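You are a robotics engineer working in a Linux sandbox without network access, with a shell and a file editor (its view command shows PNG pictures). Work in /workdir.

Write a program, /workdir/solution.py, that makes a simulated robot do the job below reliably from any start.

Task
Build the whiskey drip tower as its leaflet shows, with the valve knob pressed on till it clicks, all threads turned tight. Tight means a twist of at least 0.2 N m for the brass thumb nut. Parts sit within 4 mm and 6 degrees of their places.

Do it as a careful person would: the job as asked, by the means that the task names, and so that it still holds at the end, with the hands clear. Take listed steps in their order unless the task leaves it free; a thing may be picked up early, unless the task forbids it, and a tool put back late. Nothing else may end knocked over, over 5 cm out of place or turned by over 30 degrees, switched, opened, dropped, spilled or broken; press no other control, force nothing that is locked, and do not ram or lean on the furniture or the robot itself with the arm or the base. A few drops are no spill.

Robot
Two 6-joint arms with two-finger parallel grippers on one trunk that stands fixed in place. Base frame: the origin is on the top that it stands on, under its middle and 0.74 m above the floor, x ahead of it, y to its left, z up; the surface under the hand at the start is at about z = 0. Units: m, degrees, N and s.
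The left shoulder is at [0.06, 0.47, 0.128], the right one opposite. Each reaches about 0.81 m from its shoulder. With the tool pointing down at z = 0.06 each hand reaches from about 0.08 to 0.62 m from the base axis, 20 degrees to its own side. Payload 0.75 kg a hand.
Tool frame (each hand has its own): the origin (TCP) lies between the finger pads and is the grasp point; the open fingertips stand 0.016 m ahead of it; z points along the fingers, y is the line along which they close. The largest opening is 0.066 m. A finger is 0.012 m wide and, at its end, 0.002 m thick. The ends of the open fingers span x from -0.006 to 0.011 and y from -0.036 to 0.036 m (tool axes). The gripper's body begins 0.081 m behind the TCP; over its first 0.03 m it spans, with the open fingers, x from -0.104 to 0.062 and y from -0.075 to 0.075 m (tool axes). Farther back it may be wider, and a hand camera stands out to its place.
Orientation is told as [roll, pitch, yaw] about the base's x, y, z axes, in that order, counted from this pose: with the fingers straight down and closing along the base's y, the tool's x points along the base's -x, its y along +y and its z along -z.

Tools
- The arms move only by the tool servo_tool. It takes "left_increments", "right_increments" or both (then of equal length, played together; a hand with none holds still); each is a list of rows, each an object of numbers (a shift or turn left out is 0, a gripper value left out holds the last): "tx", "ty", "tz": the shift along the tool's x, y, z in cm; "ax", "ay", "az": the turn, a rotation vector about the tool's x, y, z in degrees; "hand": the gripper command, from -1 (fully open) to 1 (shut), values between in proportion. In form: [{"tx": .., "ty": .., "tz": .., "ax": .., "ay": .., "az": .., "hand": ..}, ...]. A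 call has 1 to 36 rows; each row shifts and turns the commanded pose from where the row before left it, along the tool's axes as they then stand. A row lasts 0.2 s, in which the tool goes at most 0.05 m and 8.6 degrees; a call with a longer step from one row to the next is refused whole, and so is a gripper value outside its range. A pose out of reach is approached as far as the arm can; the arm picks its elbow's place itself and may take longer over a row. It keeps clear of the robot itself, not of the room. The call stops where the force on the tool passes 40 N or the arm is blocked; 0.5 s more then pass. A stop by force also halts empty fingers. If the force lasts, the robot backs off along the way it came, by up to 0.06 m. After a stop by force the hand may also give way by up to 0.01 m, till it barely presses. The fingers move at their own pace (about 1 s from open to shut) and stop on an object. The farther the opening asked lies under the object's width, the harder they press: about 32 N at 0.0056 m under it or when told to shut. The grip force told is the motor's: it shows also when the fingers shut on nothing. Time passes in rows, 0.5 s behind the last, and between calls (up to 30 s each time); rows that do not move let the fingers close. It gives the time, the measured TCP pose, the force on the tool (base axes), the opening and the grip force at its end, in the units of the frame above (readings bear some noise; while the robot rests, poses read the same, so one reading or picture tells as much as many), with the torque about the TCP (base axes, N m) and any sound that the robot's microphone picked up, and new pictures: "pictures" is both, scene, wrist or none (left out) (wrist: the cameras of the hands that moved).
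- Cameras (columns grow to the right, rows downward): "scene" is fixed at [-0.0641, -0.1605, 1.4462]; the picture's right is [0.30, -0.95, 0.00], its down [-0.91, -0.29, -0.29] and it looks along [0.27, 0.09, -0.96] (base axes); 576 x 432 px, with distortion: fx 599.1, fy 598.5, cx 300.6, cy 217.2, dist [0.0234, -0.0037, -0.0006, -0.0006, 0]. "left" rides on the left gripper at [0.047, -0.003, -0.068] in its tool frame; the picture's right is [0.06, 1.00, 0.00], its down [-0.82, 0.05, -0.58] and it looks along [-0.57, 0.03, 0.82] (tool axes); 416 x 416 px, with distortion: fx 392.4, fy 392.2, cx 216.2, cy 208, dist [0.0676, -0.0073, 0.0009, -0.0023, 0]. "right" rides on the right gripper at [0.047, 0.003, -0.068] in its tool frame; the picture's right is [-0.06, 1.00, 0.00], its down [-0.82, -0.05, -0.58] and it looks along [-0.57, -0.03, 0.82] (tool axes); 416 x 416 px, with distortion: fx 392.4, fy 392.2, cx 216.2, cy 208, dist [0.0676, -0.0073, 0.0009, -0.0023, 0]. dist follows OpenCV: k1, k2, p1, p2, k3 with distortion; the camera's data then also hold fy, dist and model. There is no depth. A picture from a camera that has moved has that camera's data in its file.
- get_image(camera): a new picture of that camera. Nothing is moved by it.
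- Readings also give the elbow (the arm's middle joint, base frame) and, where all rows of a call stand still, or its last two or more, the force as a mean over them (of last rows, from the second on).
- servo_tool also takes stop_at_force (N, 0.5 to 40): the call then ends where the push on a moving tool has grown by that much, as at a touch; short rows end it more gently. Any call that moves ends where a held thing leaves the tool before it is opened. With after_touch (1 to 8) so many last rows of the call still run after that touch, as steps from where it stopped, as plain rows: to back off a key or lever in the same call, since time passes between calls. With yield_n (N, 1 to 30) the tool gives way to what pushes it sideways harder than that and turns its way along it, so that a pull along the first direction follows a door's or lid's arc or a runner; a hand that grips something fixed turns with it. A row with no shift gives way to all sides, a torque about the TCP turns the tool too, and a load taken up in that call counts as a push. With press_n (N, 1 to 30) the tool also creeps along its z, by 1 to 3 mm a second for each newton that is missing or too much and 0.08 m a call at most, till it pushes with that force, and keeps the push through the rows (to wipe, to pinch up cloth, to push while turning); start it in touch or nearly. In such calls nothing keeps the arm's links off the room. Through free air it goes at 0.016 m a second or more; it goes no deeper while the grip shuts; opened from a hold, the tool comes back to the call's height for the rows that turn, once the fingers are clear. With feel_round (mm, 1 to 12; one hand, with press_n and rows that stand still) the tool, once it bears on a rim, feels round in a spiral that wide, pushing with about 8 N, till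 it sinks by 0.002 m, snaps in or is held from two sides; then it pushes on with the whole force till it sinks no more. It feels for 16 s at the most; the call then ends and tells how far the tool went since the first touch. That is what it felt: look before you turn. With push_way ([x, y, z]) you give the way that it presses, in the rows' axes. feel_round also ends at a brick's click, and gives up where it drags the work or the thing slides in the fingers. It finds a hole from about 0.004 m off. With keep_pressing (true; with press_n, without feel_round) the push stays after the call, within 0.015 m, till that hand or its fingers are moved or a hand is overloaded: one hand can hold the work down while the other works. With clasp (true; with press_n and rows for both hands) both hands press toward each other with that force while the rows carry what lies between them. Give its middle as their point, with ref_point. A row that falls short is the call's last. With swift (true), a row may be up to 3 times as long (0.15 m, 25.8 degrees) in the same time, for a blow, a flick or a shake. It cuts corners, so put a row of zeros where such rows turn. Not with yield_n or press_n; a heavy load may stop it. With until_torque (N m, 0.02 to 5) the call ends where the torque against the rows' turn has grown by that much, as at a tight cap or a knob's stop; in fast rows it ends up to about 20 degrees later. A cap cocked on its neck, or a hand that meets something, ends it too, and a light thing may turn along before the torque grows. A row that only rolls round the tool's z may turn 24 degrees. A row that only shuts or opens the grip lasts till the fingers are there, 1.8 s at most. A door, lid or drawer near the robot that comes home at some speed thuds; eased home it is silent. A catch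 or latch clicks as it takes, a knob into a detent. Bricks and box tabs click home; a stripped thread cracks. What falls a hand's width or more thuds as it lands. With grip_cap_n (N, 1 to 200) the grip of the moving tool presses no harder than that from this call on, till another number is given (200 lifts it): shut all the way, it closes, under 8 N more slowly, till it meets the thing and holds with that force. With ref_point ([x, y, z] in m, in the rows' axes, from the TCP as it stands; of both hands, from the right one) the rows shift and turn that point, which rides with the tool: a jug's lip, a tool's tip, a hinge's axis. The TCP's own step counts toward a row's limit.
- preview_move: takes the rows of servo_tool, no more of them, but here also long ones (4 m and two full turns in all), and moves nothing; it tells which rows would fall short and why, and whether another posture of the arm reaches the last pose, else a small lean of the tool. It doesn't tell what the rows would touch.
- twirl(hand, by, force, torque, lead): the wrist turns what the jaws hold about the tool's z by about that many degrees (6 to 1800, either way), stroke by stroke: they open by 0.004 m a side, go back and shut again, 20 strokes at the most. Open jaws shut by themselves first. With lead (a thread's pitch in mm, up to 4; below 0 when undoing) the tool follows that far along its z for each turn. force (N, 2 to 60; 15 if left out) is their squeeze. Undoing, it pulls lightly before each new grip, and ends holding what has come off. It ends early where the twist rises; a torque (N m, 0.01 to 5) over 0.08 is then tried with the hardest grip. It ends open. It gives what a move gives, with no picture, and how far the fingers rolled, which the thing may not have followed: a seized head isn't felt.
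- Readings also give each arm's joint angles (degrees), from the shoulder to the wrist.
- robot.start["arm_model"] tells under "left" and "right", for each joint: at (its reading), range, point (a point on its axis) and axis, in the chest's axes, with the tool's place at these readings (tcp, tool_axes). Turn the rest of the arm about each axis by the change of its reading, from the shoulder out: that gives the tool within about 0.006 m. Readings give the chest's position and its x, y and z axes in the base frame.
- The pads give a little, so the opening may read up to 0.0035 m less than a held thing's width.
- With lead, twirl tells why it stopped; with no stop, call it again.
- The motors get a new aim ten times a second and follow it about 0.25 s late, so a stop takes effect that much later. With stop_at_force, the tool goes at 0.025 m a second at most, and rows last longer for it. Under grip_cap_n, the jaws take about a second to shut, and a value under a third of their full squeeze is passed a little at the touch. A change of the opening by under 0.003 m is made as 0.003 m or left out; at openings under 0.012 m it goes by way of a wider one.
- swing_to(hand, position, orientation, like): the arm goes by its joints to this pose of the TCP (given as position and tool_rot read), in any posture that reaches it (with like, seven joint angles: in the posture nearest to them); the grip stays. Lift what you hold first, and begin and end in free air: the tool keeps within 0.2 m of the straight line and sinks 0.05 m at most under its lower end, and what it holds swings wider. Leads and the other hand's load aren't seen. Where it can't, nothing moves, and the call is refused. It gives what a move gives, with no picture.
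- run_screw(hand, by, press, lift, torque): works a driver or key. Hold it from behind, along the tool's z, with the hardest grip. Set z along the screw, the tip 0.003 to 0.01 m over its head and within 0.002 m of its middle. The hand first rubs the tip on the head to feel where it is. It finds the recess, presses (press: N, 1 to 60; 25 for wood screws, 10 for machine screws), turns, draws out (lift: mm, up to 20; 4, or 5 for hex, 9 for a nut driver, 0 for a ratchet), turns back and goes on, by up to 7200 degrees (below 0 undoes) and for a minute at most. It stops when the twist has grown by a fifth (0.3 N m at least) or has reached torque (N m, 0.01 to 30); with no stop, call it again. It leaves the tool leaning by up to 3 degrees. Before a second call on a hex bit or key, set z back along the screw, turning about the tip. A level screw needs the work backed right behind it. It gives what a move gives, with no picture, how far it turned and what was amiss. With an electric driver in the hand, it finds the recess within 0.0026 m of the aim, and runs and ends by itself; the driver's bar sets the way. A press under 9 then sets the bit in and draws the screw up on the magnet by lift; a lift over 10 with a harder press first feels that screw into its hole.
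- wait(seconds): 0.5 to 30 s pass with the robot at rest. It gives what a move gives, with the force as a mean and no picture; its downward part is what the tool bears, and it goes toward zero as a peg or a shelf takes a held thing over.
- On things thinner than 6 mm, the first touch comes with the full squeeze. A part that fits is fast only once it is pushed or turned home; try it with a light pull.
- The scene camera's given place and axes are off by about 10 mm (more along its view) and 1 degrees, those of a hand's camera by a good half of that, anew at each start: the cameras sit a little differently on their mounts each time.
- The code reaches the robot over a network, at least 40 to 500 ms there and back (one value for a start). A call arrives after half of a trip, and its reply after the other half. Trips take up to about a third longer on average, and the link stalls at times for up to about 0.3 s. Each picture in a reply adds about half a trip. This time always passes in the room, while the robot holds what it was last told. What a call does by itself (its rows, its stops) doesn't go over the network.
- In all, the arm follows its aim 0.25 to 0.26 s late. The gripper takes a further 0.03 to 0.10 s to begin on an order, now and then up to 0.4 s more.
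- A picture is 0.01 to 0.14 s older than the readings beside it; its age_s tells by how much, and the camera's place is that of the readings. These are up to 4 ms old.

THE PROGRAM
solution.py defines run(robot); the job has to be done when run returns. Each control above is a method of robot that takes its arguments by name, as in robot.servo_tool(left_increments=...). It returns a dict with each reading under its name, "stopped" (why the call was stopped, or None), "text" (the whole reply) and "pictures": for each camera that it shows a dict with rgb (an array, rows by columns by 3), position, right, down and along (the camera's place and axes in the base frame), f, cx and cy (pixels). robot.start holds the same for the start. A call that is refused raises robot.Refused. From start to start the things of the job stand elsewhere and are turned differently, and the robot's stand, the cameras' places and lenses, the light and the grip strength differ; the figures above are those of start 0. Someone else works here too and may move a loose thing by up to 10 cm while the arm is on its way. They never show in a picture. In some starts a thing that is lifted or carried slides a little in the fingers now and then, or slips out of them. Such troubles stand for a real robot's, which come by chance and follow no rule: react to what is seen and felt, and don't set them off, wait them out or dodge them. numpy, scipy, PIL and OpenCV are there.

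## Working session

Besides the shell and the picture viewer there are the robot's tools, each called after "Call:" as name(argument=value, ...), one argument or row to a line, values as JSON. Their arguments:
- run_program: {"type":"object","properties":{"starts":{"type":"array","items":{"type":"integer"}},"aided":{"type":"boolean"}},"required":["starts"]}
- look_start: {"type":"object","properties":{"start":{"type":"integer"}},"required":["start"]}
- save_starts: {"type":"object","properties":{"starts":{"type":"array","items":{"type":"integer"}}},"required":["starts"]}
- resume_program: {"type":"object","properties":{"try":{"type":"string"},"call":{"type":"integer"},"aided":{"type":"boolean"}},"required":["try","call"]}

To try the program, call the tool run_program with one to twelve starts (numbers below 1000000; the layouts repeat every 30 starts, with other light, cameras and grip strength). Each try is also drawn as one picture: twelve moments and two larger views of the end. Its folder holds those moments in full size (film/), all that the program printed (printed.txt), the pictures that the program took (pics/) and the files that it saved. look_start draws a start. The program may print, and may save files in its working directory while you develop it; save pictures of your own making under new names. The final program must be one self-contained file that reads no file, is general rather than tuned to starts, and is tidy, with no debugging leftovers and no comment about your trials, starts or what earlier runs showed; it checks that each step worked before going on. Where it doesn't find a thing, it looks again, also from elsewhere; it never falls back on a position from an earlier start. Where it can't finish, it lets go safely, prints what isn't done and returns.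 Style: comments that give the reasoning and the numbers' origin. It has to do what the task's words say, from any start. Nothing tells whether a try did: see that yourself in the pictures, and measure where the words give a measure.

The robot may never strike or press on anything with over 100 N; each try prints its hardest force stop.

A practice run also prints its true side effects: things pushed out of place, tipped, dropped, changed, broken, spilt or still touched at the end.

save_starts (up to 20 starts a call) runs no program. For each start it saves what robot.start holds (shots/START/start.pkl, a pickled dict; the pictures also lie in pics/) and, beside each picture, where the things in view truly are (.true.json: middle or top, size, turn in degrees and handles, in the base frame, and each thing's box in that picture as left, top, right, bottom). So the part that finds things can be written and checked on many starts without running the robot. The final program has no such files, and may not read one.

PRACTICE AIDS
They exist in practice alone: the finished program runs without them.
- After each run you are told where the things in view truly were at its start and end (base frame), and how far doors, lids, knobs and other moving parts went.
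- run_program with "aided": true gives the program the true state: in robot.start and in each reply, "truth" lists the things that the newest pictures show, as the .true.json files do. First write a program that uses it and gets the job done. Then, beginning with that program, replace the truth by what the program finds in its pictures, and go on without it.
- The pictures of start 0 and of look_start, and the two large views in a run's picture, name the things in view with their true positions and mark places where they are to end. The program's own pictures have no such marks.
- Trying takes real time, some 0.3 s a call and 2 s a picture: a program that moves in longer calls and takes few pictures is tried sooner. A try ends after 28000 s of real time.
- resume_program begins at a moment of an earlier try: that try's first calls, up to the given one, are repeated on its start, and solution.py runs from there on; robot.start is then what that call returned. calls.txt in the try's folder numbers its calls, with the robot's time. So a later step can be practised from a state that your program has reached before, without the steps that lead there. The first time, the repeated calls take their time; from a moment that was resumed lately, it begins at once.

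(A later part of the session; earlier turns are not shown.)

```bash
cd /workdir && cat src/n_act.py
```

```text
# ---------------------------------------------------------------- taking and fitting parts

HOVER = 12 * MM     # how far over the first possible touch a part is lined up
# Where a load is offered, one try after the other: x and y in mm, and a turn in degrees for a deck.
# The tightest fits take it within about 0.8 mm, and pictures tell their place about as well.
OFFERS = [(0, 0, 0), (0, 0, 0), (1.2, 0, 0.4), (-1.2, 0, -0.4), (-0.6, 1, 0.4), (0.6, -1, -0.4), (-0.6, -1, 0.4), (0.6, 1, -0.4)]
RUB = 1.6 * MM
COLLAR = 8.5 * MM   # how far over their seats the collars of jar and tank meet the rim of a deck's hole or a stand


class Step:
    """Where a part goes: on or into `onto`, at `spot` and `height` (mm, the foot's axes).

    `gates` are the heights at which its underside has to get past an edge, and above `clear` it is in the open.
    It is let go `fall` over its seat.
    """

    def __init__(self, shape, onto, spot, height, gates, clear=None, fall=0):
        self.shape, self.onto, self.spot = shape, onto, np.array([*spot, height]) * MM
        self.gates = [(gate - height) * MM for gate in gates]
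        self.clear, self.fall = ((clear or gates[0]) - height) * MM, fall * MM


def seen_well(guess, share=0.66):
    """A part that is there shows about three quarters of its edges, and one of glass under half; asks a share of that."""
    return guess.score > share * (0.45 if guess.shape.glassy else 0.76)


class Fitter(Planner):
    def __init__(self, robot):
        super().__init__(robot)
        self.placed = {}    # for each step, the part that was put there

    def fitted(self, shape):
        """The highest part of a shape in the tower."""
        return max((part for part in self.room.parts if part.shape is shape and part.fitted),
                   key=lambda part: part.pose[2, 3])

    def hiding(self, *shown):
        """What may stand between a camera and the given parts."""
        solids = [solid for part in self.room.known() if part not in shown and not part.shape.glassy
                  for solid in part.shape.solids(part.pose)]
        return solids + [solid for arm in self.arms if arm.load for solid in arm_solids(arm, arm.joints)[:6]]

    def refit(self, part, views):
        """Takes a part's pose from pictures. It has to show in the newest one, or else it has gone astray."""
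        hiding = self.hiding(part)
        guess, *others = [fit([Guess(part.shape, pose, 2 * MM, 6 * DEG, hiding=hiding)], views)[0]
                          for pose in [part.pose] + ways_of_lying(part.shape, part.pose)]
        guess = max([guess] + [other for other in others if other.score > guess.score + 0.04], key=lambda each: each.score)
        newest = fit([Guess(part.shape, guess.pose, 0.7 * MM, DEG, hiding=hiding)], views[-1:], (1.2, 0.8))[0]
        say('   refit', (guess.pose[:3, 3] - part.pose[:3, 3]) / MM, 'z %.1f' % (guess.pose[2, 3] / MM), 'tilt %.1f' % (tilt_of(guess.pose) / DEG), 'score %.2f %.2f' % (guess.score, newest.score)) #D
        shot('refit', views, [guess]) #D
        part.astray = not seen_well(newest, 0.6 if others else 0.48)
        if not part.astray:
            part.pose = settled(part.shape, guess.pose)

    def pick(self, plan):
        """Takes a part and lifts it. Tells whether it did; it does not if the part no longer lies as was planned for."""
        arm, part, grasp, planned = plan.arm, plan.part, plan.grasp, plan.part.pose

        def best_tool():
            tools, cost = self.pick_costs(arm, part, part.pose, [grasp])
            if not np.isfinite(cost.min()):
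                raise NoWay("the grasp chosen does not suit the %s as it lies" % part.shape.name)
            return tools[0, cost.argmin()]

        def as_planned():
            return not part.astray and part.pose[:3, 2] @ planned[:3, 2] > math.cos(25 * DEG)

        # The first look is from some 45 degrees off the one that the hand will have just before it takes the part.
        sight = (best_tool() @ arm.mount)[:3, 2]
        arm.grip(OPEN)
        first = self.look_at(arm, part.middle, (0.18, 0.24) if part.shape.round else (0.26, 0.32), (40, 55, 75),
                             without=[part], prefer=lambda _, sights: 3 * (sights @ sight - 0.7) ** 2)
        views = [first] if first else []
        if views:
            self.refit(part, views)
        if not as_planned():
            return False
        aimed = best_tool()
        arm.grip(grasp.opening)
        self.room.travel(arm, arm.joints_for(aimed @ frame((0, 0, -RUN_IN))))
        self.refit(part, views + [arm.look()])
        if not as_planned():
            return False
        tool = self.tool_on(part.shape, part.pose, grasp.tool, aimed)
        relative = inverse(part.pose) @ tool
        arm.arrive(tool @ frame((0, 0, -0.028)), tool[:3, 2])
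        # From here until it is in the hand, a trouble may well have pushed the part.
        part.astray = True
        arm.go_on(tool, stop_at_force=25)
        if length(arm.tool[:3, 3] - tool[:3, 3]) > 3.5 * MM:
            arm.arrive(tool, tool[:3, 2], 1.2 * MM)
        arm.grip(0)
        say('   gripped %.1f' % (arm.width / MM), arm.link.reading[arm.name + '_grip_force'], (arm.tool[:3, 3] - tool[:3, 3]) / MM) #D
        # The pads bring the part to their middle, and square to them.
        middle = carry(inverse(relative), (0, 0, 0.01))
        slide = (carry(inverse(arm.tool) @ part.pose, middle) - carry(inverse(relative), middle)) * (1, 0, 1)
        arm.load, arm.grasp, arm.hold = part, grasp, frame(slide) @ inverse(relative)
        part.astray = False
        if not arm.holding:
            raise Trouble("the fingers did not close on the %s as they should" % part.shape.name)
        if part.shape is DECK and 0.015 < part.pose[2, 3] < 0.025:
            self.room.pegs.append(block(part.pose, DECK.plate[0] - 0.02 * UP, DECK.plate[1] - 0.012 * UP))
        arm.glide(raised(arm.tool, self.lift_for(part, part.pose)))
        return True

    def find_load(self, arm, own, others=()):
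        """Finds how the load sits, and tells whether it shows well; it may have slid along the pads and swung
        about their axis. The hand's own picture tells little of a swing, so that is left to the other hand's."""
        grip = own.tool @ frame((0, 0, 0.01))

        def tried(swing, shift, twist, blur):
            pose = grip @ frame(rotation=turn(1, swing)) @ inverse(grip) @ own.tool @ arm.hold
            return fit([Guess(arm.load.shape, pose, (shift, 0.8 * MM, shift), (DEG, twist, DEG), own.tool[:3, :3],
                              self.hiding(arm.load) if others else (), (grip[:3, 3], 1))],
                       [own, *others], blur, [0] + [2 * MM] * len(others))[0]

        # The load is taken to have moved far only if that fits clearly better.
        best = tried(0, 1 * MM, 2 * DEG if others else 0.4 * DEG, (0, 3, 1.5, 0.8))
        kept = best.score
        for swings in ([0], np.arange(-75, 76, 10) * DEG) if others else ([0],):
            for swing in swings:
                guess = tried(swing, 3 * MM, 5 * DEG if others else 0.4 * DEG, (0, 6, 3, 1.5, 0.8))
                if guess.score > max(best.score, kept + 0.06) and seen_well(guess, 0.5):
                    best = guess
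            if seen_well(best, 0.8):
                break
        change = inverse(own.tool) @ best.pose @ inverse(arm.hold) #D
        say('   in hand', carry(change, (0, 0, 0.01)) / MM - (0, 0, 10), rotation_vector(change[:3, :3]) / DEG, 'score %.2f %.2f' % (kept, best.score), len(others)) #D
        shot('hand', fit.views, [best], grip[:3, 3]) #D
        if seen_well(best, 0.4):
            arm.hold = inverse(own.tool) @ best.pose
        return seen_well(best, 0.6)

    def in_hand(self, arm, closely=False):
        """Checks the load in the hand's own picture and, if asked to or if that leaves a doubt, from the side."""
        if not arm.holding:
            raise Trouble("the %s has left the hand" % arm.load.shape.name)
        if closely or not self.find_load(arm, arm.look()):
            other = self.other(arm)
            others = self.watch(other, carry(arm.tool @ arm.hold, arm.load.shape.middle), [arm.load], (0.2, 0.25))
            self.park(other)
            self.find_load(arm, arm.look(), others)

    @staticmethod
    def tool_on(shape, pose, relative, near):
        """The tool's pose with a part at `pose`; about a round part it is turned so that it stands about as in `near`."""
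        if shape.round:
            wanted, got = (inverse(pose) @ near)[:3, 1], relative[:3, 1]
            pose = pose @ turn_pose(math.atan2(wanted[1], wanted[0]) - math.atan2(got[1], got[0]))
        return pose @ relative

    def tool_over(self, arm, seat, near):
        return self.tool_on(arm.load.shape, seat, inverse(arm.hold), near)

    def bring(self, arm, place, closely=False):
        """Carries the load to above a place; gives the tool's pose with it there."""
        for last in (False, True):
            near, cost = self.best_tool(arm, place)
            if not np.isfinite(cost):
                raise NoWay("the %s cannot be put there as it is held" % arm.load.shape.name)
            above = raised(near, place.entry + 0.026)
            if length((above - arm.tool)[:3, 3]) > 0.02 or abs(arm.joints_for(above) - arm.joints).max() > 12 * DEG:
                self.room.travel(arm, arm.joints_for(above))
            if not last:
                self.in_hand(arm, closely)
        return near

    def measure(self, arm, step):
        """Finds the load and what it goes onto in the same pictures.

        Gives the seat as this arm finds it, or None if the load is not in the hand as was thought.
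        """
        onto, load, other = self.fitted(step.onto), arm.load, self.other(arm)
        for last in (False, True):
            seat = self.seat_of(step)
            point = seat[:3, 3] + step.clear * UP
            others = self.watch(other, point + 0.008 * UP, [load], (0.16, 0.2, 0.25) if load.shape.round else (0.22, 0.28))
            own = arm.look()
            held = Guess(load.shape, own.tool @ arm.hold, 1.5 * MM, 2 * DEG, hiding=self.hiding(load))
            cover = [] if load.shape.glassy else load.shape.solids(held.pose)
            target = Guess(onto.shape, onto.pose, (1.5 * MM, 1.5 * MM, 0.8 * MM), (0.2 * DEG, 0.2 * DEG, 0.5 * DEG),
                           hiding=self.hiding(onto) + cover, focus=(point, 0.045 if load.shape.round else 0.1))
            fit([held, target], [own] + others, slack=[0] + [2 * MM] * len(others))
            found = target.pose @ inverse(onto.pose) @ seat
            shift = carry(found, step.clear * UP) - point
            say('   measure: load-entry', (held.pose[:3, 3] - point - shift) / MM, 'tilt', held.pose[:2, 2] / DEG, 'seat moved', shift / MM, 'scores %.2f %.2f' % (held.score, target.score), [round(yaw_of(v.pose[:, [2, 0, 1]]) / DEG) for v in [own] + others], '' if load.shape.round else 'yaw %.2f' % (wrap(yaw_of(held.pose) - yaw_of(found)) / DEG)) #D
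            shot('measure', fit.views, [held, target], point) #D
            if seen_well(held, 0.6):
                arm.hold = inverse(own.tool) @ held.pose
            else:
                self.find_load(arm, own, others)
            if last or seen_well(target) and length(shift[:2]) < 2.8 * MM:
                break
            self.find_tower(other)
        self.park(other)
        if not seen_well(target, 0.4) and onto is not self.foot:
            onto.fitted, onto.astray = False, True
            raise Trouble("the %s does not show in its place" % onto.shape.name)
        if not seen_well(held, 0.6):
            return None
        # What it goes onto may lean a little, but the load is offered upright.
        return frame(seat[:3, 3] + shift, turn(2, yaw_of(found))) if seen_well(target, 0.4) else seat

    def height_over(self, arm, seat):
        return (arm.tool @ arm.hold)[2, 3] - seat[2, 3]

    def line_up(self, arm, step, place):
        """Brings the load over its place; gives the seat as this arm finds it, or None if the load has slid."""
        near = self.bring(arm, place)
        arm.arrive(raised(self.tool_over(arm, place.pose, near), step.clear + HOVER), -UP, 1.5 * MM)
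        seat = self.measure(arm, step)
        if seat is not None and step.clear > step.gates[0]:
            arm.glide(raised(self.tool_over(arm, seat, near), step.clear + HOVER))
        return seat

    def pass_gate(self, arm, seat, gate, guided):
        """Takes the load down past a height at which it may land on an edge; tells whether it got past.

        It is aimed only 7 mm lower, which the soft arm makes a push of 5 to 10 N. After a miss it is offered again,
        at other spots, and rubbed round a small circle.
        """
        near = arm.tool
        for tries, (x, y, yaw) in enumerate(OFFERS if guided else OFFERS[:4]):
            line = self.tool_over(arm, frame((x * MM, y * MM, 0)) @ seat @ turn_pose(yaw * DEG), near)
            if guided:
                arm.edge_down(raised(line, gate + 2.5 * MM))
            else:
                arm.arrive(raised(line, gate + 4 * MM), -UP)
            under = raised(line, max(gate - 7 * MM, 0))
            arm.go_on(under, 2.5 * MM)
            if tries and self.height_over(arm, seat) > gate - 3 * MM:
                circle = turn(2, np.arange(15) * 30 * DEG)[..., 0] * RUB
                arm.go_through(np.array([under, *frame(circle) @ under, under]))
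                say('      rub', arm.miss(under) / MM, 'F', arm.force) #D
            if self.height_over(arm, seat) < gate - 3 * MM:
                return True
            self.shaken = True
            say('    gate %.1f missed, height %.1f' % (gate / MM, self.height_over(arm, seat) / MM)) #D
        return False

    def lift_off(self, arm, step):
        """Takes a load straight up until it is in the open."""
        arm.glide(raised(arm.tool, max(step.clear + 0.02 - self.height_over(arm, self.seat_of(step)), 0.01)))

    def lower(self, arm, seat, fall):
        """Takes a guided load down to `fall` over its seat, in pieces, so that a jam is noticed before it is forced;
        tells whether it got there."""
        def left():
            return self.height_over(arm, seat) - fall

        jams = 0
        while (before := left()) > 6 * MM:
            arm.go_on(raised(arm.goal, -min(before - 2 * MM, 0.014)))
            if left() > max(before - 3 * MM, 6 * MM):
                # A load that has slid down in the fingers is there sooner than was thought.
                self.in_hand(arm)
                jams += 1
                if left() > 6 * MM and (jams > 2 or not self.pass_gate(arm, seat, left() + fall, True)):
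                    return False
        for force in () if fall else (4, 8):
            arm.press(-UP, force)
            if left() < 2.5 * MM:
                break
            self.in_hand(arm)
        say('   lowered to %.1f' % (left() / MM)) #D
        return left() < (6 * MM if fall else 3.5 * MM)

    def withdraw(self, arm):
        """Takes an empty hand away from what is between or next to its fingers, in straight pieces, into the open."""
        for _ in range(4):
            tool = arm.tool
            back = -unit(tool[:3, 2] * (1, 1, 0))
            goals = [frame(0.04 * unit(way)) @ tool for way in (-tool[:3, 2], UP, UP - tool[:3, 2], back, back + 0.3 * UP)]
            gaps = [self.room.gaps(arm, arm.joints_for(between(tool, goal, 5 * MM, DEG)[1:])) for goal in goals]
            best = np.argmax([gap.min() + 0.1 * gap.mean() for gap in gaps])
            if gaps[best][-1] < self.room.gaps(arm, arm.joints) or gaps[best].min() < -0.5:
                return
            arm.glide(goals[best], 0.012)
            if gaps[best][-1] > 0.018:
                return

    def clear_away(self):
        for arm in self.arms:
            if self.room.gaps(arm, arm.joints) < 0.015:
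                self.withdraw(arm)
            self.park(arm)

    def release(self, arm):
        """Opens the fingers so that they are as far from the load as from anything else."""
        part, plays = arm.load, np.array([8, 13, 18, 26]) * MM
        part.pose = arm.tool @ arm.hold
        openings = np.minimum(arm.grasp.width + plays, OPEN)
        room = [min(self.room.gaps(arm, arm.joints, opening=opening, without=[part]), (opening - arm.grasp.width) / 2)
                + 0.05 * opening for opening in openings]
        arm.grip(openings[np.argmax(room)] if part.shape.round else openings[1])
        arm.load = None
        return part

    def put_down(self, arm, place):
        # A slender part topples unless it is truly upright, which only a view from the side tells.
        shape = arm.load.shape
        goal = self.tool_over(arm, place.pose, self.bring(arm, place, shape.height > 3 * shape.radius or shape in (JAR, TANK)))
        arm.arrive(raised(goal, place.entry + 6 * MM), -UP, 1.2 * MM)
        if place.entry:
            self.pass_gate(arm, place.pose, COLLAR, False)
        else:
            arm.go_on(raised(goal, 1 * MM))
        arm.press(-UP, 2)
        part = self.release(arm)
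        part.astray = True
        self.withdraw(arm)
        self.refit(part, [arm.look()])

    def inspect(self, step, part, arm, seat=None):
        """Whether pictures show a part on its seat, to 3 mm and 4 degrees; if so it counts as fitted.

        If the arm has just measured the seat, one picture from where it stands may do.
        """
        views = [arm.look()] if seat is not None else []
        for closely in (False, True) if views else (True,):
            if closely:
                seat = self.seat_of(step)
                views += self.watch(arm, carry(seat, part.shape.height * UP), [part], (0.16, 0.22, 0.28), (20, 35, 55))
            guess = fit([Guess(part.shape, seat, 2 * MM, 2 * DEG, hiding=self.hiding(part))], views)[0]
            off = carry(guess.pose, part.shape.middle) - carry(seat, part.shape.middle)
            say('   inspect', off / MM, 'tilt %.1f score %.2f' % (tilt_of(guess.pose) / DEG, guess.score)) #D
            shot('inspect', views, [guess]) #D
            # At the right height and upright, a part can only be on its seat, so sideways it is allowed the error
            # of the tower's own place as well.
            if seen_well(guess) and length(off * ((0.5, 0.5, 1) if closely else 1)) < 3 * MM and tilt_of(guess.pose) < 4 * DEG:
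                part.pose, part.fitted, part.astray = self.seat_of(step), True, False
                self.placed[step] = part
                return True
        return False
```

```bash
cd /workdir && cat src/o_turn.py src/p_job.py
```

```text
# ---------------------------------------------------------------- turning the nuts

# The hands cannot point straight down over the nuts, so they lean and swing about the rod instead of rolling.
TURNING = grasps(across(25.6, 14, 8), steepest=57, plays=(11,))
THREAD_START = 7 * MM       # how far over the deck a nut rests before its thread has taken
NEARLY_DOWN = 1.6 * MM      # a nut that is down reads 0.5 to 1 mm over the deck; a turn takes it 1.25 mm
# The task asks for 0.2 N m. Past its seat a nut's twist grows by 0.01 N m a degree, until the pads slip at about 0.3.
TIGHT = 0.22


def eased(start, end):
    """The angles of a stroke's rows, eased in and out so that the hand does not jerk the tower."""
    share = np.r_[0, np.cumsum([0.4, 0.8] + [1] * int(abs(end - start) / (7 * DEG) - 1.4) + [0.8, 0.4])]
    return start + (end - start) * share / share[-1]


class Turner(Fitter):
    def plan_strokes(self, nut):
        """The arm, the grasp, the first turn and the angle of the longest free stroke about a nut."""
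        best = (-np.inf, None)
        turns = np.arange(len(SPINS))
        deck_top = self.fitted(DECK).pose[2, 3] + DECK.height
        for arm in self.arms:
            tools = tools_at(frame((*nut.pose[:2, 3], deck_top)), NUT, TURNING)
            cost = course_cost(self.room, arm, [tools, raised(tools, THREAD_START + 0.006)],
                               np.array([grasp.opening for grasp in TURNING]), [nut])
            joints = arm.joints_for(tools)
            cost[~(abs(joints - np.roll(joints, 1, 1)).max(-1) < 22 * DEG)] = np.inf
            run_in = course_cost(self.room, arm, [tools @ frame((0, 0, -RUN_IN))], np.full(len(TURNING), OPEN), [nut])
            for count in range(4, 18):
                runs = (turns[:, None] - np.arange(count)) % len(turns)
                worth = math.log(count) - 0.35 * np.maximum(cost[:, runs].max(-1), run_in)
                grasp, first = np.unravel_index(worth.argmax(), worth.shape)
                if worth.max() > best[0]:
                    best = (worth.max(), (arm, TURNING[grasp], SPINS[first], (count - 1) * yaw_of(SPINS[1])))
        if best[1] is None:
            raise NoWay("no hand can turn the nut")
        return best[1]

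    def see_nut(self, arm, nut):
        """Takes a nut's place, and with it the tower's, from a picture; gives how high it stands over the deck."""
        deck, hiding = self.fitted(DECK), self.hiding(nut)
        guess = Guess(NUT, nut.pose, 1.5 * MM, DEG, hiding=hiding)
        under = Guess(DECK, deck.pose, 1.5 * MM, (0.2 * DEG, 0.2 * DEG, DEG), hiding=NUT.solids(nut.pose),
                      focus=(nut.middle, 0.06))
        fit([guess, under], [arm.look()])
        gap = carry(inverse(under.pose), guess.pose[:3, 3])[2] - DECK.height
        say('   nut', (guess.pose[:3, 3] - nut.pose[:3, 3]) / MM, 'z %.1f gap %.1f' % (guess.pose[2, 3] / MM, gap / MM), '%.2f %.2f' % (guess.score, under.score)) #D
        shot('nut', fit.views, [guess, under]) #D
        if not seen_well(guess, 0.55):
            raise Trouble("the nut does not show on its rod")
        moved = frame((guess.pose - nut.pose)[:3, 3] * (1, 1, 0))
        for part in self.room.parts:
            if part.fitted:
                part.pose = moved @ part.pose
        nut.pose = frame(guess.pose[:3, 3])
        return gap

    def tighten(self, nut):
        """Runs a nut down its rod, stroke by stroke, until three readings have shown it tight."""
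        nut.pose = frame(nut.pose[:3, 3])
        self.clear_away()
        arm, grasp, first, span = self.plan_strokes(nut)
        say('   strokes', arm.name, grasp.lean, 'span %.0f' % (span / DEG)) #D
        knots = np.r_[0, np.linspace(8 * DEG, span, 5)]

        def tools(angles):
            return nut.pose @ first @ turn_pose(-angles) @ grasp.tool

        def forward(angles, **options):
            rows = np.array([np.interp(angles[1:], knots, column) for column in trims.T]).T
            arm.go_through(tools(angles), rows, **options)

        def back(angle):
            angles = eased(angle, 0)
            arm.go_through(tools(angles), np.linspace(arm.trim, trims[0], len(angles))[1:])
            say('      back', arm.miss(arm.goal) / MM) #D
            trims[0] = arm.better_trim()

        arm.grip(grasp.opening)
        self.room.travel(arm, arm.joints_for(tools(0) @ frame((0, 0, -RUN_IN))))
        self.shaken = True
        self.see_nut(arm, nut)
        arm.arrive(tools(0) @ frame((0, 0, -0.028)), tools(0)[:3, 2])
        arm.go_on(tools(0))
        # Three strokes with open fingers show how the arm strays along the way, and the twist of its own friction.
        trims, friction = np.tile(arm.better_trim(), (len(knots), 1)), np.zeros(len(knots))
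        for _ in range(3):
            for k in range(1, len(knots)):
                forward(eased(knots[k - 1], knots[k]))
                say('      free', arm.miss(arm.goal) / MM, 'twist %.2f' % arm.twist_about(nut.middle)) #D
                trims[k:] += arm.better_trim() - arm.trim
                friction[k] += abs(arm.twist_about(nut.middle)) / 3
            back(span)
        tight = turned = felt = 0
        resisting = False
        while turned < 9 * 2 * math.pi and felt < 2 * 2 * math.pi:
            gap = self.see_nut(arm, nut)
            if length(arm.miss(tools(0))) > 3 * MM:
                arm.arrive(tools(0), tools(0)[:3, 2], 1.2 * MM)
            arm.grip(0)
            if not -4.5 * MM < arm.width - grasp.width < 2 * MM:
                raise Trouble("the fingers did not close on the nut")
            if gap > NEARLY_DOWN and not tight and not resisting:
                try:
                    forward(eased(0, span), until_torque=TIGHT)
                    angle = span
                    say('      swing', arm.miss(arm.goal) / MM, 'w %.1f twist %.2f' % (arm.width / MM, arm.twist_about(nut.middle)), arm.force) #D
                except Stopped:
                    angle, resisting = abs(yaw_of(arm.tool @ inverse(tools(0)))), True
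            else:
                # Pads that slip walk off the nut and drag the tower, so the last turn is felt out in small steps.
                angle, twist, resisting, began = 0, 0, False, arm.miss(arm.goal)
                while angle < span - 6 * DEG and tight < 3 and length((arm.miss(arm.goal) - began)[:2]) < 2.5 * MM:
                    angles = angle + np.linspace(0, 3 if twist > 0.07 else 6, 3) * DEG
                    angle = angles[-1]
                    forward(angles)
                    twist = arm.twist_about(nut.middle) - np.interp(angle, knots[1:], friction[1:])
                    tight += twist > TIGHT
                    say('      feel %.0f %.2f w %.1f' % (angle / DEG, twist, arm.width / MM), arm.miss(arm.goal) / MM) #D
                felt += angle
            turned += angle
            arm.grip(grasp.opening)
            if tight == 3:
                gap = self.see_nut(arm, nut)
                self.withdraw(arm)
                if gap > NEARLY_DOWN:
                    break
                return
            back(angle)
        raise Trouble("the nut does not come down tight")


# ---------------------------------------------------------------- the job

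# The leaflet's order. Heights follow from the parts' forms, counted from the table. A rod has two edges: its tip,
# and the end of its thread. The basket is let go with the fingertips well over the jar's rim, and the spreader
# once it is on the stem, where it would wedge if it were pushed.
ROD = (250, 229.5)
STEPS = ([Step(FLASK, FOOT, (0, 0), 18, [24])] + [Step(SHORT, FOOT, rod, 18, ROD) for rod in ROD_PLACES]
         + [Step(DECK, FOOT, (0, 0), 106, ROD), Step(JAR, DECK, (0, 0), 92, [92 + COLLAR / MM], clear=114),
            Step(FILTER, JAR, (0, 0), 118, [162]), Step(BASKET, FILTER, (0, 0), 122, [196, 162], fall=7),
            Step(SPREADER, FILTER, (0, 0), 178, [196], fall=10)]
         + [Step(LONG, FOOT, rod, 114, ROD) for rod in ROD_PLACES] + [Step(DECK, FOOT, (0, 0), 222, ROD)]
         + [Step(NUT, FOOT, rod, 237, [250]) for rod in ROD_PLACES]
         + [Step(TANK, DECK, (0, 0), 208, [208 + COLLAR / MM], clear=230), Step(VALVE, TANK, (0, 0), 223, [232], clear=290),
            Step(LID, TANK, (0, 0), 283, [314, 304, 290]), Step(KNOB, VALVE, (0, 0), 304, [314])])
TRIES = 8       # at one step, before the job is given up


class Builder(Turner):
    def __init__(self, robot):
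        super().__init__(robot)
        self.secured = set()    # the steps whose nut is tight, or whose knob has clicked
        self.plan = None        # the one that is being carried out
        self.weighed = set()    # (step, part) for which it has been worked out whether the part is in the way

    def is_done(self, step):
        return (step in self.placed and self.placed[step].fitted
                and (step in self.secured or step.shape not in (NUT, KNOB)))

    def next_step(self):
        return next((step for step in STEPS if not self.is_done(step)), None)

    def over_tower(self, pose):
        return length((pose[:3, 3] - self.foot.pose[:3, 3])[:2]) < 0.085

    def set_aside(self, arm):
        """Puts the load down on the handiest free spot that there is a way to."""
        for place in sorted(self.free_places(arm.load), key=lambda place: self.best_tool(arm, place)[1])[:3]:
            with contextlib.suppress(NoWay):
                return self.put_down(arm, place) if arm.load else None
        raise NoWay("the load cannot be put down")

    def calm(self, step, keep=False):
        """After a trouble: takes both hands away, and puts down what is still held, unless it is kept for another go."""
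        self.link.call("wait", seconds=1)
        self.shaken = True
        for arm in sorted(self.arms, key=lambda arm: arm.load is not None):
            arm.stay()
            if arm.holding and not (arm.load.shape is KNOB and self.link.clicked):
                if self.over_tower(arm.tool @ arm.hold) and self.height_over(arm, self.seat_of(step)) < step.clear + 0.01:
                    self.lift_off(arm, step)
                if keep:
                    continue
                self.set_aside(arm)
            elif arm.load:
                part, pose = arm.load, arm.tool @ arm.hold
                part.pose = self.seat_of(step) if self.over_tower(pose) else frame(pose[:3, 3] * (1, 1, 0))
                part.astray, arm.load = True, None
                arm.grip(min(OPEN, arm.grasp.width + 0.008))
            elif arm.width < OPEN - 2 * MM and self.link.reading[arm.name + "_grip_force"] > 5:
                arm.grip(min(OPEN, arm.width + 0.01))
            if arm.tool[2, 3] < 0.15 or self.room.gaps(arm, arm.joints) < 0.015:
                self.withdraw(arm)
            self.park(arm)

    def recover(self, part, step):
        """Finds a part that has gone astray: on its seat, caught on the way there, or lying about."""
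        found, keep_out = [], []
        if part.shape is step.shape and self.over_tower(part.pose):
            arm, seat = self.nearer_arm(part.middle), self.seat_of(step)
            keep_out = [drum(seat, part.shape.radius + 0.01, 0, step.clear + part.shape.height)]
            self.room.unseen = keep_out
            try:
                self.find_tower(arm)
                if self.inspect(step, part, arm):
                    return
                seat = self.seat_of(step)
                views = self.watch(arm, carry(seat, (step.clear + part.shape.height) / 2 * UP), [part], (0.3, 0.36))
                self.park(arm)
            finally:
                self.room.unseen = []
            heights = np.arange(0, step.clear + 0.004, 0.004)
            found = find_parts([part.shape], views, seat[:3, 3] + heights[:, None] * UP,
                               [each for each in self.room.known() if each.shape is part.shape])
        found = found or self.search(part.shape, part.middle, keep_out)
        self.room.parts.remove(part)
        self.take_in(found)

    def make_room(self, step):
        """Before a deck goes on: a plan to move away a part that it would hem in, if there is one."""
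        for part in self.room.parts if step.shape is DECK else ():
            if (part.shape in GRASPS and part.shape is not DECK and not part.fitted and (step, part) not in self.weighed
                    and length((part.middle - self.foot.middle)[:2]) < 0.22):
                self.weighed.add((step, part))
                due = max(i for i, each in enumerate(STEPS) if each.shape is part.shape)
                if plan := self.hemmed_in(part, STEPS[:due]):
                    return plan
        return None

    def advance(self, step):
        """Makes one move toward having a step's part on its seat."""
        for part in [part for part in self.room.parts if part.astray]:
            self.recover(part, step)
        if step in self.placed and self.placed[step].fitted:
            return
        if self.shaken:
            arm = min(self.arms, key=lambda arm: (arm.load is not None, length(arm.tool[:3, 3] - self.foot.middle)))
            self.find_tower(arm)
            self.park(arm)
        if not any(arm.load for arm in self.arms):
            if all(part.fitted for part in self.room.parts if part.shape is step.shape):
                self.take_in(self.search(step.shape))
            self.clear_away()
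            self.plan = plan = self.make_room(step) or self.choose(step)
            say('  plan', plan.part.shape.name.split()[-1], plan.arm.name, 'lean', plan.grasp.lean, 'w', plan.grasp.width / MM, 'cost %.1f' % plan.cost, 'fall', plan.place.fall, 'from', plan.part.pose[:3, 3] / MM, '' if plan.place.final else ('RELAY', plan.place.pose[:3, 3] / MM)) #D
            self.link.clicked = False
            if not self.pick(plan):
                say('  MOVED') #D
                return
        if self.plan.place.final:
            self.install(self.plan.arm, step, self.plan.place.fall)
        else:
            self.put_down(self.plan.arm, self.plan.place)

    def attempt(self, step):
        for _ in range(7):
            self.advance(step)
            if step in self.placed and self.placed[step].fitted:
                break
        else:
            raise Trouble("the %s cannot be taken as it has to be" % step.shape.name)
        self.plan = None
        if step.shape is NUT:
            self.tighten(self.placed[step])
        if step.shape is KNOB and not self.link.clicked:
            self.placed.pop(step).fitted = False
            raise Trouble("the knob sits on its stem but has not clicked")
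        self.secured.add(step)

    def press_home(self, arm, seat):
        """Pushes the started knob down harder and harder, until it clicks; a push fit takes up to 25 N."""
        for force in range(4, 34, 4):
            if self.link.clicked:
                break
            arm.bear_down(force, carry(arm.tool @ arm.hold, KNOB.middle))
            say('      bear', force, ((arm.tool @ arm.hold)[:3, 3] - seat[:3, 3]) / MM, 'tilt %.1f' % (tilt_of(arm.tool @ arm.hold) / DEG), 'F', arm.force, self.link.reading[arm.name + '_moment']) #D
        arm.bear_down(0, seat[:3, 3])
        say('      eased', ((arm.tool @ arm.hold)[:3, 3] - seat[:3, 3]) / MM, 'F', arm.force) #D

    def install(self, arm, step, fall):
        """Puts the load on its seat. One that has jammed is never let go, since it would perch or fall far."""
        for _ in range(3):
            seat = self.line_up(arm, step, Place(self.seat_of(step), step.clear, fall))
            if seat is None:
                continue
            if all(self.pass_gate(arm, seat, gate, guided=gate < step.gates[0]) for gate in step.gates):
                if step.shape is KNOB:
                    self.press_home(arm, seat)
                    break
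                if self.lower(arm, seat, fall):
                    break
            self.lift_off(arm, step)
        else:
            raise Trouble("the %s does not go on" % step.shape.name)
        part = self.release(arm)
        part.pose = seat
        self.withdraw(arm)
        part.astray = True
        if not self.inspect(step, part, arm, seat):
            raise Trouble("the %s is not on its seat" % part.shape.name)

    def build(self):
        """Works at the first step that is not done, until all are or one has failed too often."""
        failures, troubled = dict.fromkeys(STEPS, 0), None
        while step := self.next_step():
            say('STEP', STEPS.index(step), step.shape.name, 't=%.0f' % self.link.reading['t']) #D
            if STEPS.index(step) >= LAST: return #D
            try:
                if troubled:
                    # Every other time the load stays in the hand, since putting it down has risks of its own.
                    self.calm(troubled, keep=troubled is step and failures[step] % 2 == 1)
                    troubled = None
                self.attempt(step)
                self.failed = []
                keep(self, 'done%d' % STEPS.index(step)) #D
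            except Trouble as trouble:
                say('  TROUBLE', trouble) #D
                keep(self, 'trouble') #D
                troubled = troubled or step
                if self.plan and self.plan not in self.failed:
                    self.failed.append(self.plan)
                failures[step] += 1
                if failures[step] == TRIES:
                    raise

    def stand_back(self):
        """Leaves both hands empty and clear, as far as that can still be done."""
        for _ in range(3):
            try:
                return self.calm(self.next_step() or STEPS[-1])
            except Trouble as trouble:
                print("While letting go:", trouble)


def run(robot):
    builder = Builder(robot)
    try:
        builder.survey()
        builder.build()
    except Trouble as trouble:
        print("Giving up:", trouble)
    builder.stand_back()
    left = [step.shape.name for step in STEPS if not builder.is_done(step)]
    print("Not done: " + ", ".join(left) if left else "The drip tower is built.")
```

```bash
cd /workdir && cat dev.py job.py ck.py e17.py mk.sh st.sh lg.sh; cat off.py
```

```text
import pickle,sys,time,os,glob
_f=open('log.txt','w')
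def say(*a): print(*a,file=_f,flush=True)
np.set_printoptions(precision=2,suppress=True,linewidth=220)
def extra(r): return ' | '.join(l for l in r['text'].split('\n') if not l.startswith(('t:','left','right','chest','stops so')))[:400]
def note(r):
    if r.get('stopped') or extra(r): say('      !! t=%.0f'%r['t'],r.get('stopped') or '',extra(r))
T0=time.time();VIEWS=[];_n=[0]
def vplain(v): return dict({k:x for k,x in v.__dict__.items() if k in('focal','centre','size','rgb','joints','opening','tool','pose')},name=v.arm.name,told=v.arm.told_mount,cal=(v.arm.offset,v.arm.base,v.arm.mount))
def vdump(v,tag=''): VIEWS.append((v,tag))
def vsave(f='later.pkl'):
    if VIEWS: pickle.dump([dict(vplain(v),tag=t) for v,t in VIEWS],open(f,'wb'))
def shot(tag,views,guesses,point=None):
    _n[0]+=1;ims=[];os.makedirs('dbg',exist_ok=True)
    for v in views:
        im=cv2.resize(v.rgb[...,::-1],None,fx=2,fy=2,interpolation=cv2.INTER_CUBIC)
        for g,col in zip(guesses,((0,255,0),(255,0,255),(255,255,0))):
            p,_,d=g.shape.edges(carry(inverse(g.pose),v.eye));p=carry(g.pose,p[d])
            if g.focus: p=p[length(p-g.focus[0])<g.focus[1]]
            uv=v.project(p)
            for x,y in uv[v.clear_at(uv)]: cv2.circle(im,(int(2*x+1),int(2*y+1)),1,col,-1)
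        c=np.clip(2*v.project(carry(guesses[0].pose,guesses[0].shape.middle) if point is None else point),250,582)
        ims.append(cv2.getRectSubPix(im,(500,500),tuple(map(float,c))))
    if ims: cv2.imwrite('dbg/%03d_%s.jpg'%(_n[0],tag),np.hstack(ims))
    say('      [%d]'%_n[0])
    pickle.dump(([vplain(v) for v in views],[(g.shape.name,g.pose) for g in guesses]),open('dbg/%03d.pkl'%_n[0],'wb'))
SHAPES={s.name:s for s in globals().values() if isinstance(s,Shape)}
class _P(pickle.Pickler):
    def persistent_id(self,o): return o.name if isinstance(o,Shape) else STEPS.index(o) if isinstance(o,Step) else 'LINK' if isinstance(o,Link) else None
def keep(b,tag,**extra):
    t=b.link.reading['t'];_P(open('ck_%s_%.1f.pkl'%(tag,t),'wb')).dump((b,extra));tag=='hover' or say('== keep',tag,t,'cpu %.0f real %.0f'%(time.process_time(),time.time()-T0))
def restore(robot,file=None):
    link=Link(robot);s=os.getcwd().split('_start')[-1]
    class U(pickle.Unpickler):
        def persistent_load(self,k): return link if k=='LINK' else STEPS[k] if isinstance(k,int) else SHAPES[k]
        def find_class(self,m,n): return globals()[n] if n in globals() and m.startswith('<') else super().find_class(m,n)
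    dt=lambda x:round(abs(float(x.split('_')[-1][:-4])-robot.start['t']),1)
    f=[x for x in glob.glob('../*_start%s/ck_*.pkl'%s) if dt(x)<4];f=sorted(x for x in f if dt(x)==min(map(dt,f)));say('t',robot.start['t'])
    f=[file] if file else [x for x in f if 'trouble' not in x] or f
    if f:
        say('restore',f[-1]);b,x=U(open(f[-1],'rb')).load()
        if not hasattr(b.room,'pegs'): b.room.pegs=[b.room.fixed.pop()]
        if not hasattr(b,'placed'):
            del b.step
            b.marks=[];b.secured=set();b.placed={};V=[]
            for st in STEPS:
                for p in b.room.parts:
                    if p.fitted and p.shape is st.shape and length(p.pose[:3,3]-b.seat_of(st)[:3,3])<.01: b.placed[st]=p
            for d in pickle.load(open(os.path.dirname(f[-1])+'/views.pkl','rb')):
                v=View.__new__(View);v.__dict__.update(d);v.arm=b.arms[d['name']=='right'];V.append(v)
            b.learn_slab(V)
        for k,v in dict(failed=[],shaken=False,plan=None,weighed=set()).items(): b.__dict__.setdefault(k,v)
        return b,x
TRACK=[]
def track(a):
    r=a.link.reading;TRACK.append((r['t'],a.name,a.aim.copy(),a.joints,a.force,np.array(r[a.name+'_moment']),a.load.shape.name if a.load else None))
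LAST=20
def run(robot):
    import types
    m=sys.modules.setdefault(__name__,types.ModuleType(__name__));m.__dict__.update({k:v for k,v in globals().items() if isinstance(v,type)})
    try: run1(robot)
    except Exception:
        import traceback;say(traceback.format_exc())
    vsave();pickle.dump(TRACK,open('track.pkl','wb'));say('END t=%.0f real %.0f'%(TRACK[-1][0] if TRACK else 0,time.time()-T0))
def run1(robot):
    if robot.start['t']: b,x=restore(robot)
    else:
        b=Builder(robot);b.survey();vsave('views.pkl');VIEWS.clear();keep(b,'done')
    try: b.build()
    except Trouble as e: say('GIVE UP',e)
    b.stand_back()
    say('LEFT',[STEPS.index(s) for s in STEPS if not b.is_done(s)])
from off import *
import __main__
class FakeLink:
    reading={}
def ck(run,tag,i=-1):
    f=sorted(glob.glob('/workdir/runs/%s/ck_%s_*'%(run,tag)),key=lambda f:float(f.split('_')[-1][:-4]))[i]
    class U(pickle.Unpickler):
        def persistent_load(self,k): return FakeLink() if k=='LINK' else STEPS[k] if isinstance(k,int) else SHAPES[k]
        def find_class(self,m,n): return getattr(sys.modules['off'],n) if m.startswith('<') else super().find_class(m,n)
    Arm.joints=property(lambda s:s.aim);Arm.width=property(lambda s:s.opening)
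    return U(open(f,'rb')).load()
TRIES=2
def run1(robot):
    b,x=restore(robot)
    for k in (13,14,15):
        b.secured.add(STEPS[k]);b.placed[STEPS[k]]=b.foot
    b.clear_away()
    b.build()
    b.clear_away()
#!/bin/bash
cd /workdir; cat src/[a-y]_*.py dev.py "$@" > solution.py; python3 -m py_compile solution.py
#!/bin/bash
# st.sh run step [level] [maxlines]: the log of one step
cd /workdir; ./lg.sh $1 ${3:-2} | awk -v s=$2 '/^STEP/{on=($2==s)} on' | grep -v '^== keep\|^ found' | sed 's/; the commanded pose.*//; s/\([0-9]\.[0-9]\)[0-9]\([] ]\)/\1\2/g; s/\[ /[/g; s/ \]/]/g' | cut -c1-150 | head -${4:-40}
#!/bin/bash
# lg.sh runprefix [level]: 1 = steps and troubles, 2 = + measurements, 3 = all
for d in /workdir/runs/$1*; do echo "#### $(basename $d)"
case ${2:-1} in
1) grep -E '^(STEP|  TROUBLE|Traceback|  File|[A-Za-z<].*(Error|Trouble|NoWay)|END|calibrate|foot|  plan.*(RELAY|fall 0\.))|!! ' $d/log.txt | grep -v 'since the first touch' | awk '/^STEP/{s=$2" "$3" "$4" "$NF; next} {if(s){printf "[%s]\n",s; s=""} print} END{if(s)printf "last [%s]\n",s}' | cut -c1-210;;
2) grep -vE '^      (arrive|go_on|travel)|^   found' $d/log.txt | tr '\n' '~' | sed 's/~      \[\([0-9]*\)\]/ #\1/g' | tr '~' '\n' | sed 's/  */ /g' | cut -c1-200;;
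3) cat $d/log.txt | tr '\n' '~' | sed 's/~      \[\([0-9]*\)\]/ #\1/g' | tr '~' '\n' | sed 's/  */ /g' | cut -c1-200;;
esac; done
# offline helpers: rebuild arms and views from a dump
import glob,pickle,time,sys
for _f in sorted(glob.glob('/workdir/src/[a-y]_*.py')): exec(compile(open(_f).read(),_f,'exec'))
from show import mont
np.set_printoptions(precision=2,suppress=True,linewidth=220)
def load_views(run):
    D=pickle.load(open(run+'/views.pkl','rb'));arms={};V=[]
    for d in D:
        if d['name'] not in arms:
            a=Arm.__new__(Arm);a.name=d['name'];a.side=1. if a.name=='right' else -1.;a.shoulder=np.array([.06,-.47*a.side,.128]);a.offset=np.zeros(6);a.base=np.eye(4);a.told_mount=a.mount=d['told'];a.load=None;a.opening=OPEN;arms[a.name]=a
        v=View.__new__(View);v.__dict__.update(d);v.arm=arms[d['name']];V.append(v)
        if 'cal' in d: v.arm.offset,v.arm.base,v.arm.mount=d['cal']
    return arms,V
def bgr(v,s=1): return cv2.resize(v.rgb[...,::-1],None,fx=s,fy=s,interpolation=cv2.INTER_CUBIC)
def overlay(v,shape,pose,s=3,h=None,col=(0,255,0),im=None):
    p,_,d=shape.edges(carry(inverse(pose),v.eye));uv=v.project(carry(pose,p))
    im=bgr(v,s) if im is None else im
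    for (x,y),k,c in zip(uv,d,v.clear_at(uv)):
        if c: cv2.circle(im,(int((x+.5)*s),int((y+.5)*s)),1,col if k else (255,0,255),-1)
    if h is None: return im
    c=(v.project(carry(pose,shape.middle))+.5)*s
    return cv2.getRectSubPix(im,(h,h),tuple(map(float,c)))
def ortho(V,z,p=1.5):
    x,y=np.meshgrid(np.arange(-50,850,p),np.arange(-700,700,p),indexing='ij');P=np.stack([x,y,0*x+z],-1)[::-1,::-1]*MM;acc=0;w=0
    for v in V:
        uv=v.project(P);m=v.clear_at(uv)*unit(v.eye-P)[...,2]**8
        acc=acc+m[...,None]*sample(v.rgb,uv)[...,::-1];w=w+m
    im=(acc/(w[...,None]+1e-9)).astype(np.uint8)
    for yy in range(-600,601,100):
        for xx in range(0,801,100): cv2.circle(im,(int((700-yy)/p),int((850-xx)/p)),2,(255,0,0),-1)
    return im
def say(*a): LOUD and print(*a)
LOUD=False
def shot(*a): pass
SHAPES={s.name:s for s in list(globals().values()) if isinstance(s,Shape)}
def load_shot(run,n):
    D,G=pickle.load(open(glob.glob('runs/%s*'%run)[-1]+'/dbg/%03d.pkl'%n,'rb'));V=[]
    for d in D:
        a=Arm.__new__(Arm);a.name=d['name'];a.offset,a.base,a.mount=d['cal'];v=View.__new__(View);v.__dict__.update(d);v.arm=a;V.append(v)
    return V,[(SHAPES[n],p) for n,p in G]
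```

```bash
cd /workdir && cat fake2.py; cat fake.py | head -80; ls runs | tail -16; ls runs/040_start68 | head -40
```

```text
from fake import *
exec(open('src/p_job.py').read())
for s in map(int,sys.argv[1:]):
    arms,room,foot,of=layout(s);b=Builder.__new__(Builder);b.arms,b.room,b.foot=arms,room,foot;foot.fitted=True;o='';t=time.time()
    v=of(VALVE)[0].pose[:3,3];room.parts.append(Part(TRAY,frame((v[0]-.103,v[1],0))));D=of(DECK)
    if len(D)==2: room.parts.append(Part(TRAY,frame((D[0].pose[:3,3]+D[1].pose[:3,3])/2*(1,1,0),D[0].pose[:3,:3])@frame((0,-.057,0))))
    room.fixed[1]=block(np.eye(4),(v[0]+.25,-1,-1),(2,1,2))
    for st in STEPS:
        o+=' %s:'%st.shape.name.split()[-1][:4]
        for _ in range(3):
            try: p=b.choose(st)
            except NoWay: o+='XX';p=Plan(0,[x for x in of(st.shape) if not x.fitted][0]);break
            o+='%s%d%s(%.0f)'%(p.arm.name[0],p.grasp.lean,'/F%d'%(p.place.fall*1000) if p.place.fall else '',p.cost)
            if p.place.final: break
            p.part.pose=p.place.pose;o+='>'
        p.part.pose=b.seat_of(st);p.part.fitted=True
    print(s,o,'%.0fs'%(time.time()-t),flush=True)
from off import *
import json
def truth(s): return json.load(open('shots/%d/pics/000_scene.true.json'%s))['things']
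class FArm(Arm):
    def __init__(s,name):
        s.name=name;s.side=1. if name=='right' else -1.;s.shoulder=np.array([.06,-.47*s.side,.128]);s.offset=np.zeros(6);s.base=np.eye(4);s.load=None;s.opening=OPEN;s.hold=np.eye(4)
        al=np.array([-.57,-.03*s.side,.82]);r=np.array([-.06*s.side,1,0]);al=unit(al);r=unit(r-al*(r@al))
        s.mount=s.told_mount=frame((.047,.003*s.side,-.068),np.c_[r,np.cross(al,r),al])
        s.q=s.joints_for(frame((0.33, -0.41 * s.side, 0.33), leaning(math.pi, -10 * DEG)))
    joints=property(lambda s:s.q)
def layout(s):
    rng=np.random.default_rng(s);T=truth(s);arms=[FArm('left'),FArm('right')];room=Room(arms);P=[]
    for t in T:
        sh=[x for x in [FOOT,VALVE]+KIT if x.name==t['name']][0];c=np.array(t['centre'])
        R=turn(2,t['yaw']*DEG)@turn(1,t.get('tilt',0)*DEG)
        P.append(Part(sh,frame(c,R)@frame(-sh.middle-(0 if sh.round else sh.plate.mean(0)*(1,1,0)))))
    def of(sh): return [p for p in P if p.shape is sh]
    foot=of(FOOT)[0]
    if not of(VALVE): P.append(Part(VALVE,frame((.49,-.27,.0115))))
    v=of(VALVE)[0].pose[:3,3]
    for dy in (0,.1): P.append(Part(STAND,frame((v[0]-.1,v[1]+dy,.008))))
    c=frame((v[0]+.062,foot.pose[1,3]+.01,0))
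    room.fixed+=[block(c@frame(rotation=turn(1,30*DEG)),(-.006,-.218,-.02),(.06,.218,.305))]
    room.parts=P
    for sh in dict.fromkeys(KIT):
        if sh is HELD_VALVE: continue
        while len(of(sh))<KIT.count(sh):
            p=np.array([rng.uniform(.05,.68),rng.uniform(.0,.52) if sh is NUT else rng.uniform(-.5,.05),0])
            if distances(p[None]+(0,0,.015),[x for x in room.solids(arms[0])[1:]])[0]>sh.radius+.012 and distances(p[None]+(0,0,.024),[x for x in room.solids(arms[0])[1:]])[0]>sh.radius+.012: P.append(Part(sh,frame(p)))
    return arms,room,foot,of
STEPS=[(FLASK,0,18,24)]+[(SHORT,i,18,250) for i in (1,2,3)]+[(DECK,0,106,250),(JAR,0,92,114),(FILTER,0,118,162),(BASKET,0,122,196),(SPREADER,0,178,196)]+[(LONG,i,114,250) for i in (1,2,3)]+[(DECK,0,222,250)]+[(NUT,i,230,250) for i in (1,2,3)]+[(TANK,0,208,230),(VALVE,0,225,290),(LID,0,283,316),(KNOB,0,306,316)]
if __name__=='__main__':
  for s in map(int,sys.argv[1:]):
    arms,room,foot,of=layout(s);o='';t=time.time()
    for sh,i,z,e in STEPS:
        seat=foot.pose@frame(np.array([*([(0,0)]+ROD_PLACES)[i],z])*MM);G=GRASPS[sh];best=(np.inf,);canplace=canpick=''
        loose=[p for p in of(sh) if not p.fitted]
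        for arm in arms:
          picks=[pick_costs(room,arm,p,G,.04)[1].min(1) for p in loose]
          if np.isfinite(picks).any(): canpick+=arm.name[0]
          for fall in (0,.02,.05,.1):
            if fall>(e-z)*MM: break
            pl=place_costs(room,arm,loose[0],G,seat,(e-z)*MM,fall)[1].min(1)
            if np.isfinite(pl).any() and fall==0: canplace+=arm.name[0]
            for p,pk in zip(loose,picks):
                c=pk+pl+[g.cost for g in G]+fall*100
                if c.min()<best[0]: best=(c.min(),arm,G[c.argmin()],p,fall)
            if best[0]<fall*100+2: break
        p=best[3] if np.isfinite(best[0]) else loose[0]
        o+=' %s:'%sh.name.split()[-1][:4]+('%s%d%s'%(best[1].name[0],best[2].lean,'/F%d'%(best[4]*1000) if best[4] else '') if np.isfinite(best[0]) else 'XX(%s>%s)'%(canpick,canplace))
        p.pose=seat;p.fitted=True
    print(s,(foot.pose[:2,3]*1000).round(),round(yaw_of(foot.pose)/DEG),o,'%.0fs'%(time.time()-t),flush=True)
036_start6
037_start6
038_start6
039_start6
040_start60
040_start61
040_start62
040_start63
040_start64
040_start65
040_start67
040_start68
040_start69
040_start70
040_start73
040_start77
calls.txt
ck_done0_309.8.pkl
ck_done10_2345.2.pkl
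ck_done11_2445.6.pkl
ck_done12_2555.8.pkl
ck_done13_3003.1.pkl
ck_done14_3416.2.pkl
ck_done15_3893.1.pkl
ck_done16_3968.5.pkl
ck_done17_4045.2.pkl
ck_done18_4126.9.pkl
ck_done1_417.5.pkl
ck_done2_523.8.pkl
ck_done3_612.9.pkl
ck_done4_703.5.pkl
ck_done5_850.9.pkl
ck_done6_973.7.pkl
ck_done7_1087.2.pkl
ck_done8_2120.4.pkl
ck_done9_2246.6.pkl
ck_done_207.4.pkl
ck_trouble_1235.1.pkl
ck_trouble_1436.3.pkl
ck_trouble_1619.7.pkl
ck_trouble_1820.9.pkl
ck_trouble_1962.3.pkl
ck_trouble_3424.8.pkl
ck_trouble_4131.3.pkl
ck_trouble_4148.7.pkl
ck_trouble_4166.3.pkl
ck_trouble_4183.4.pkl
ck_trouble_4200.9.pkl
ck_trouble_4218.0.pkl
ck_trouble_732.8.pkl
ck_trouble_869.0.pkl
dbg
film
film.png
log.txt
pics
```

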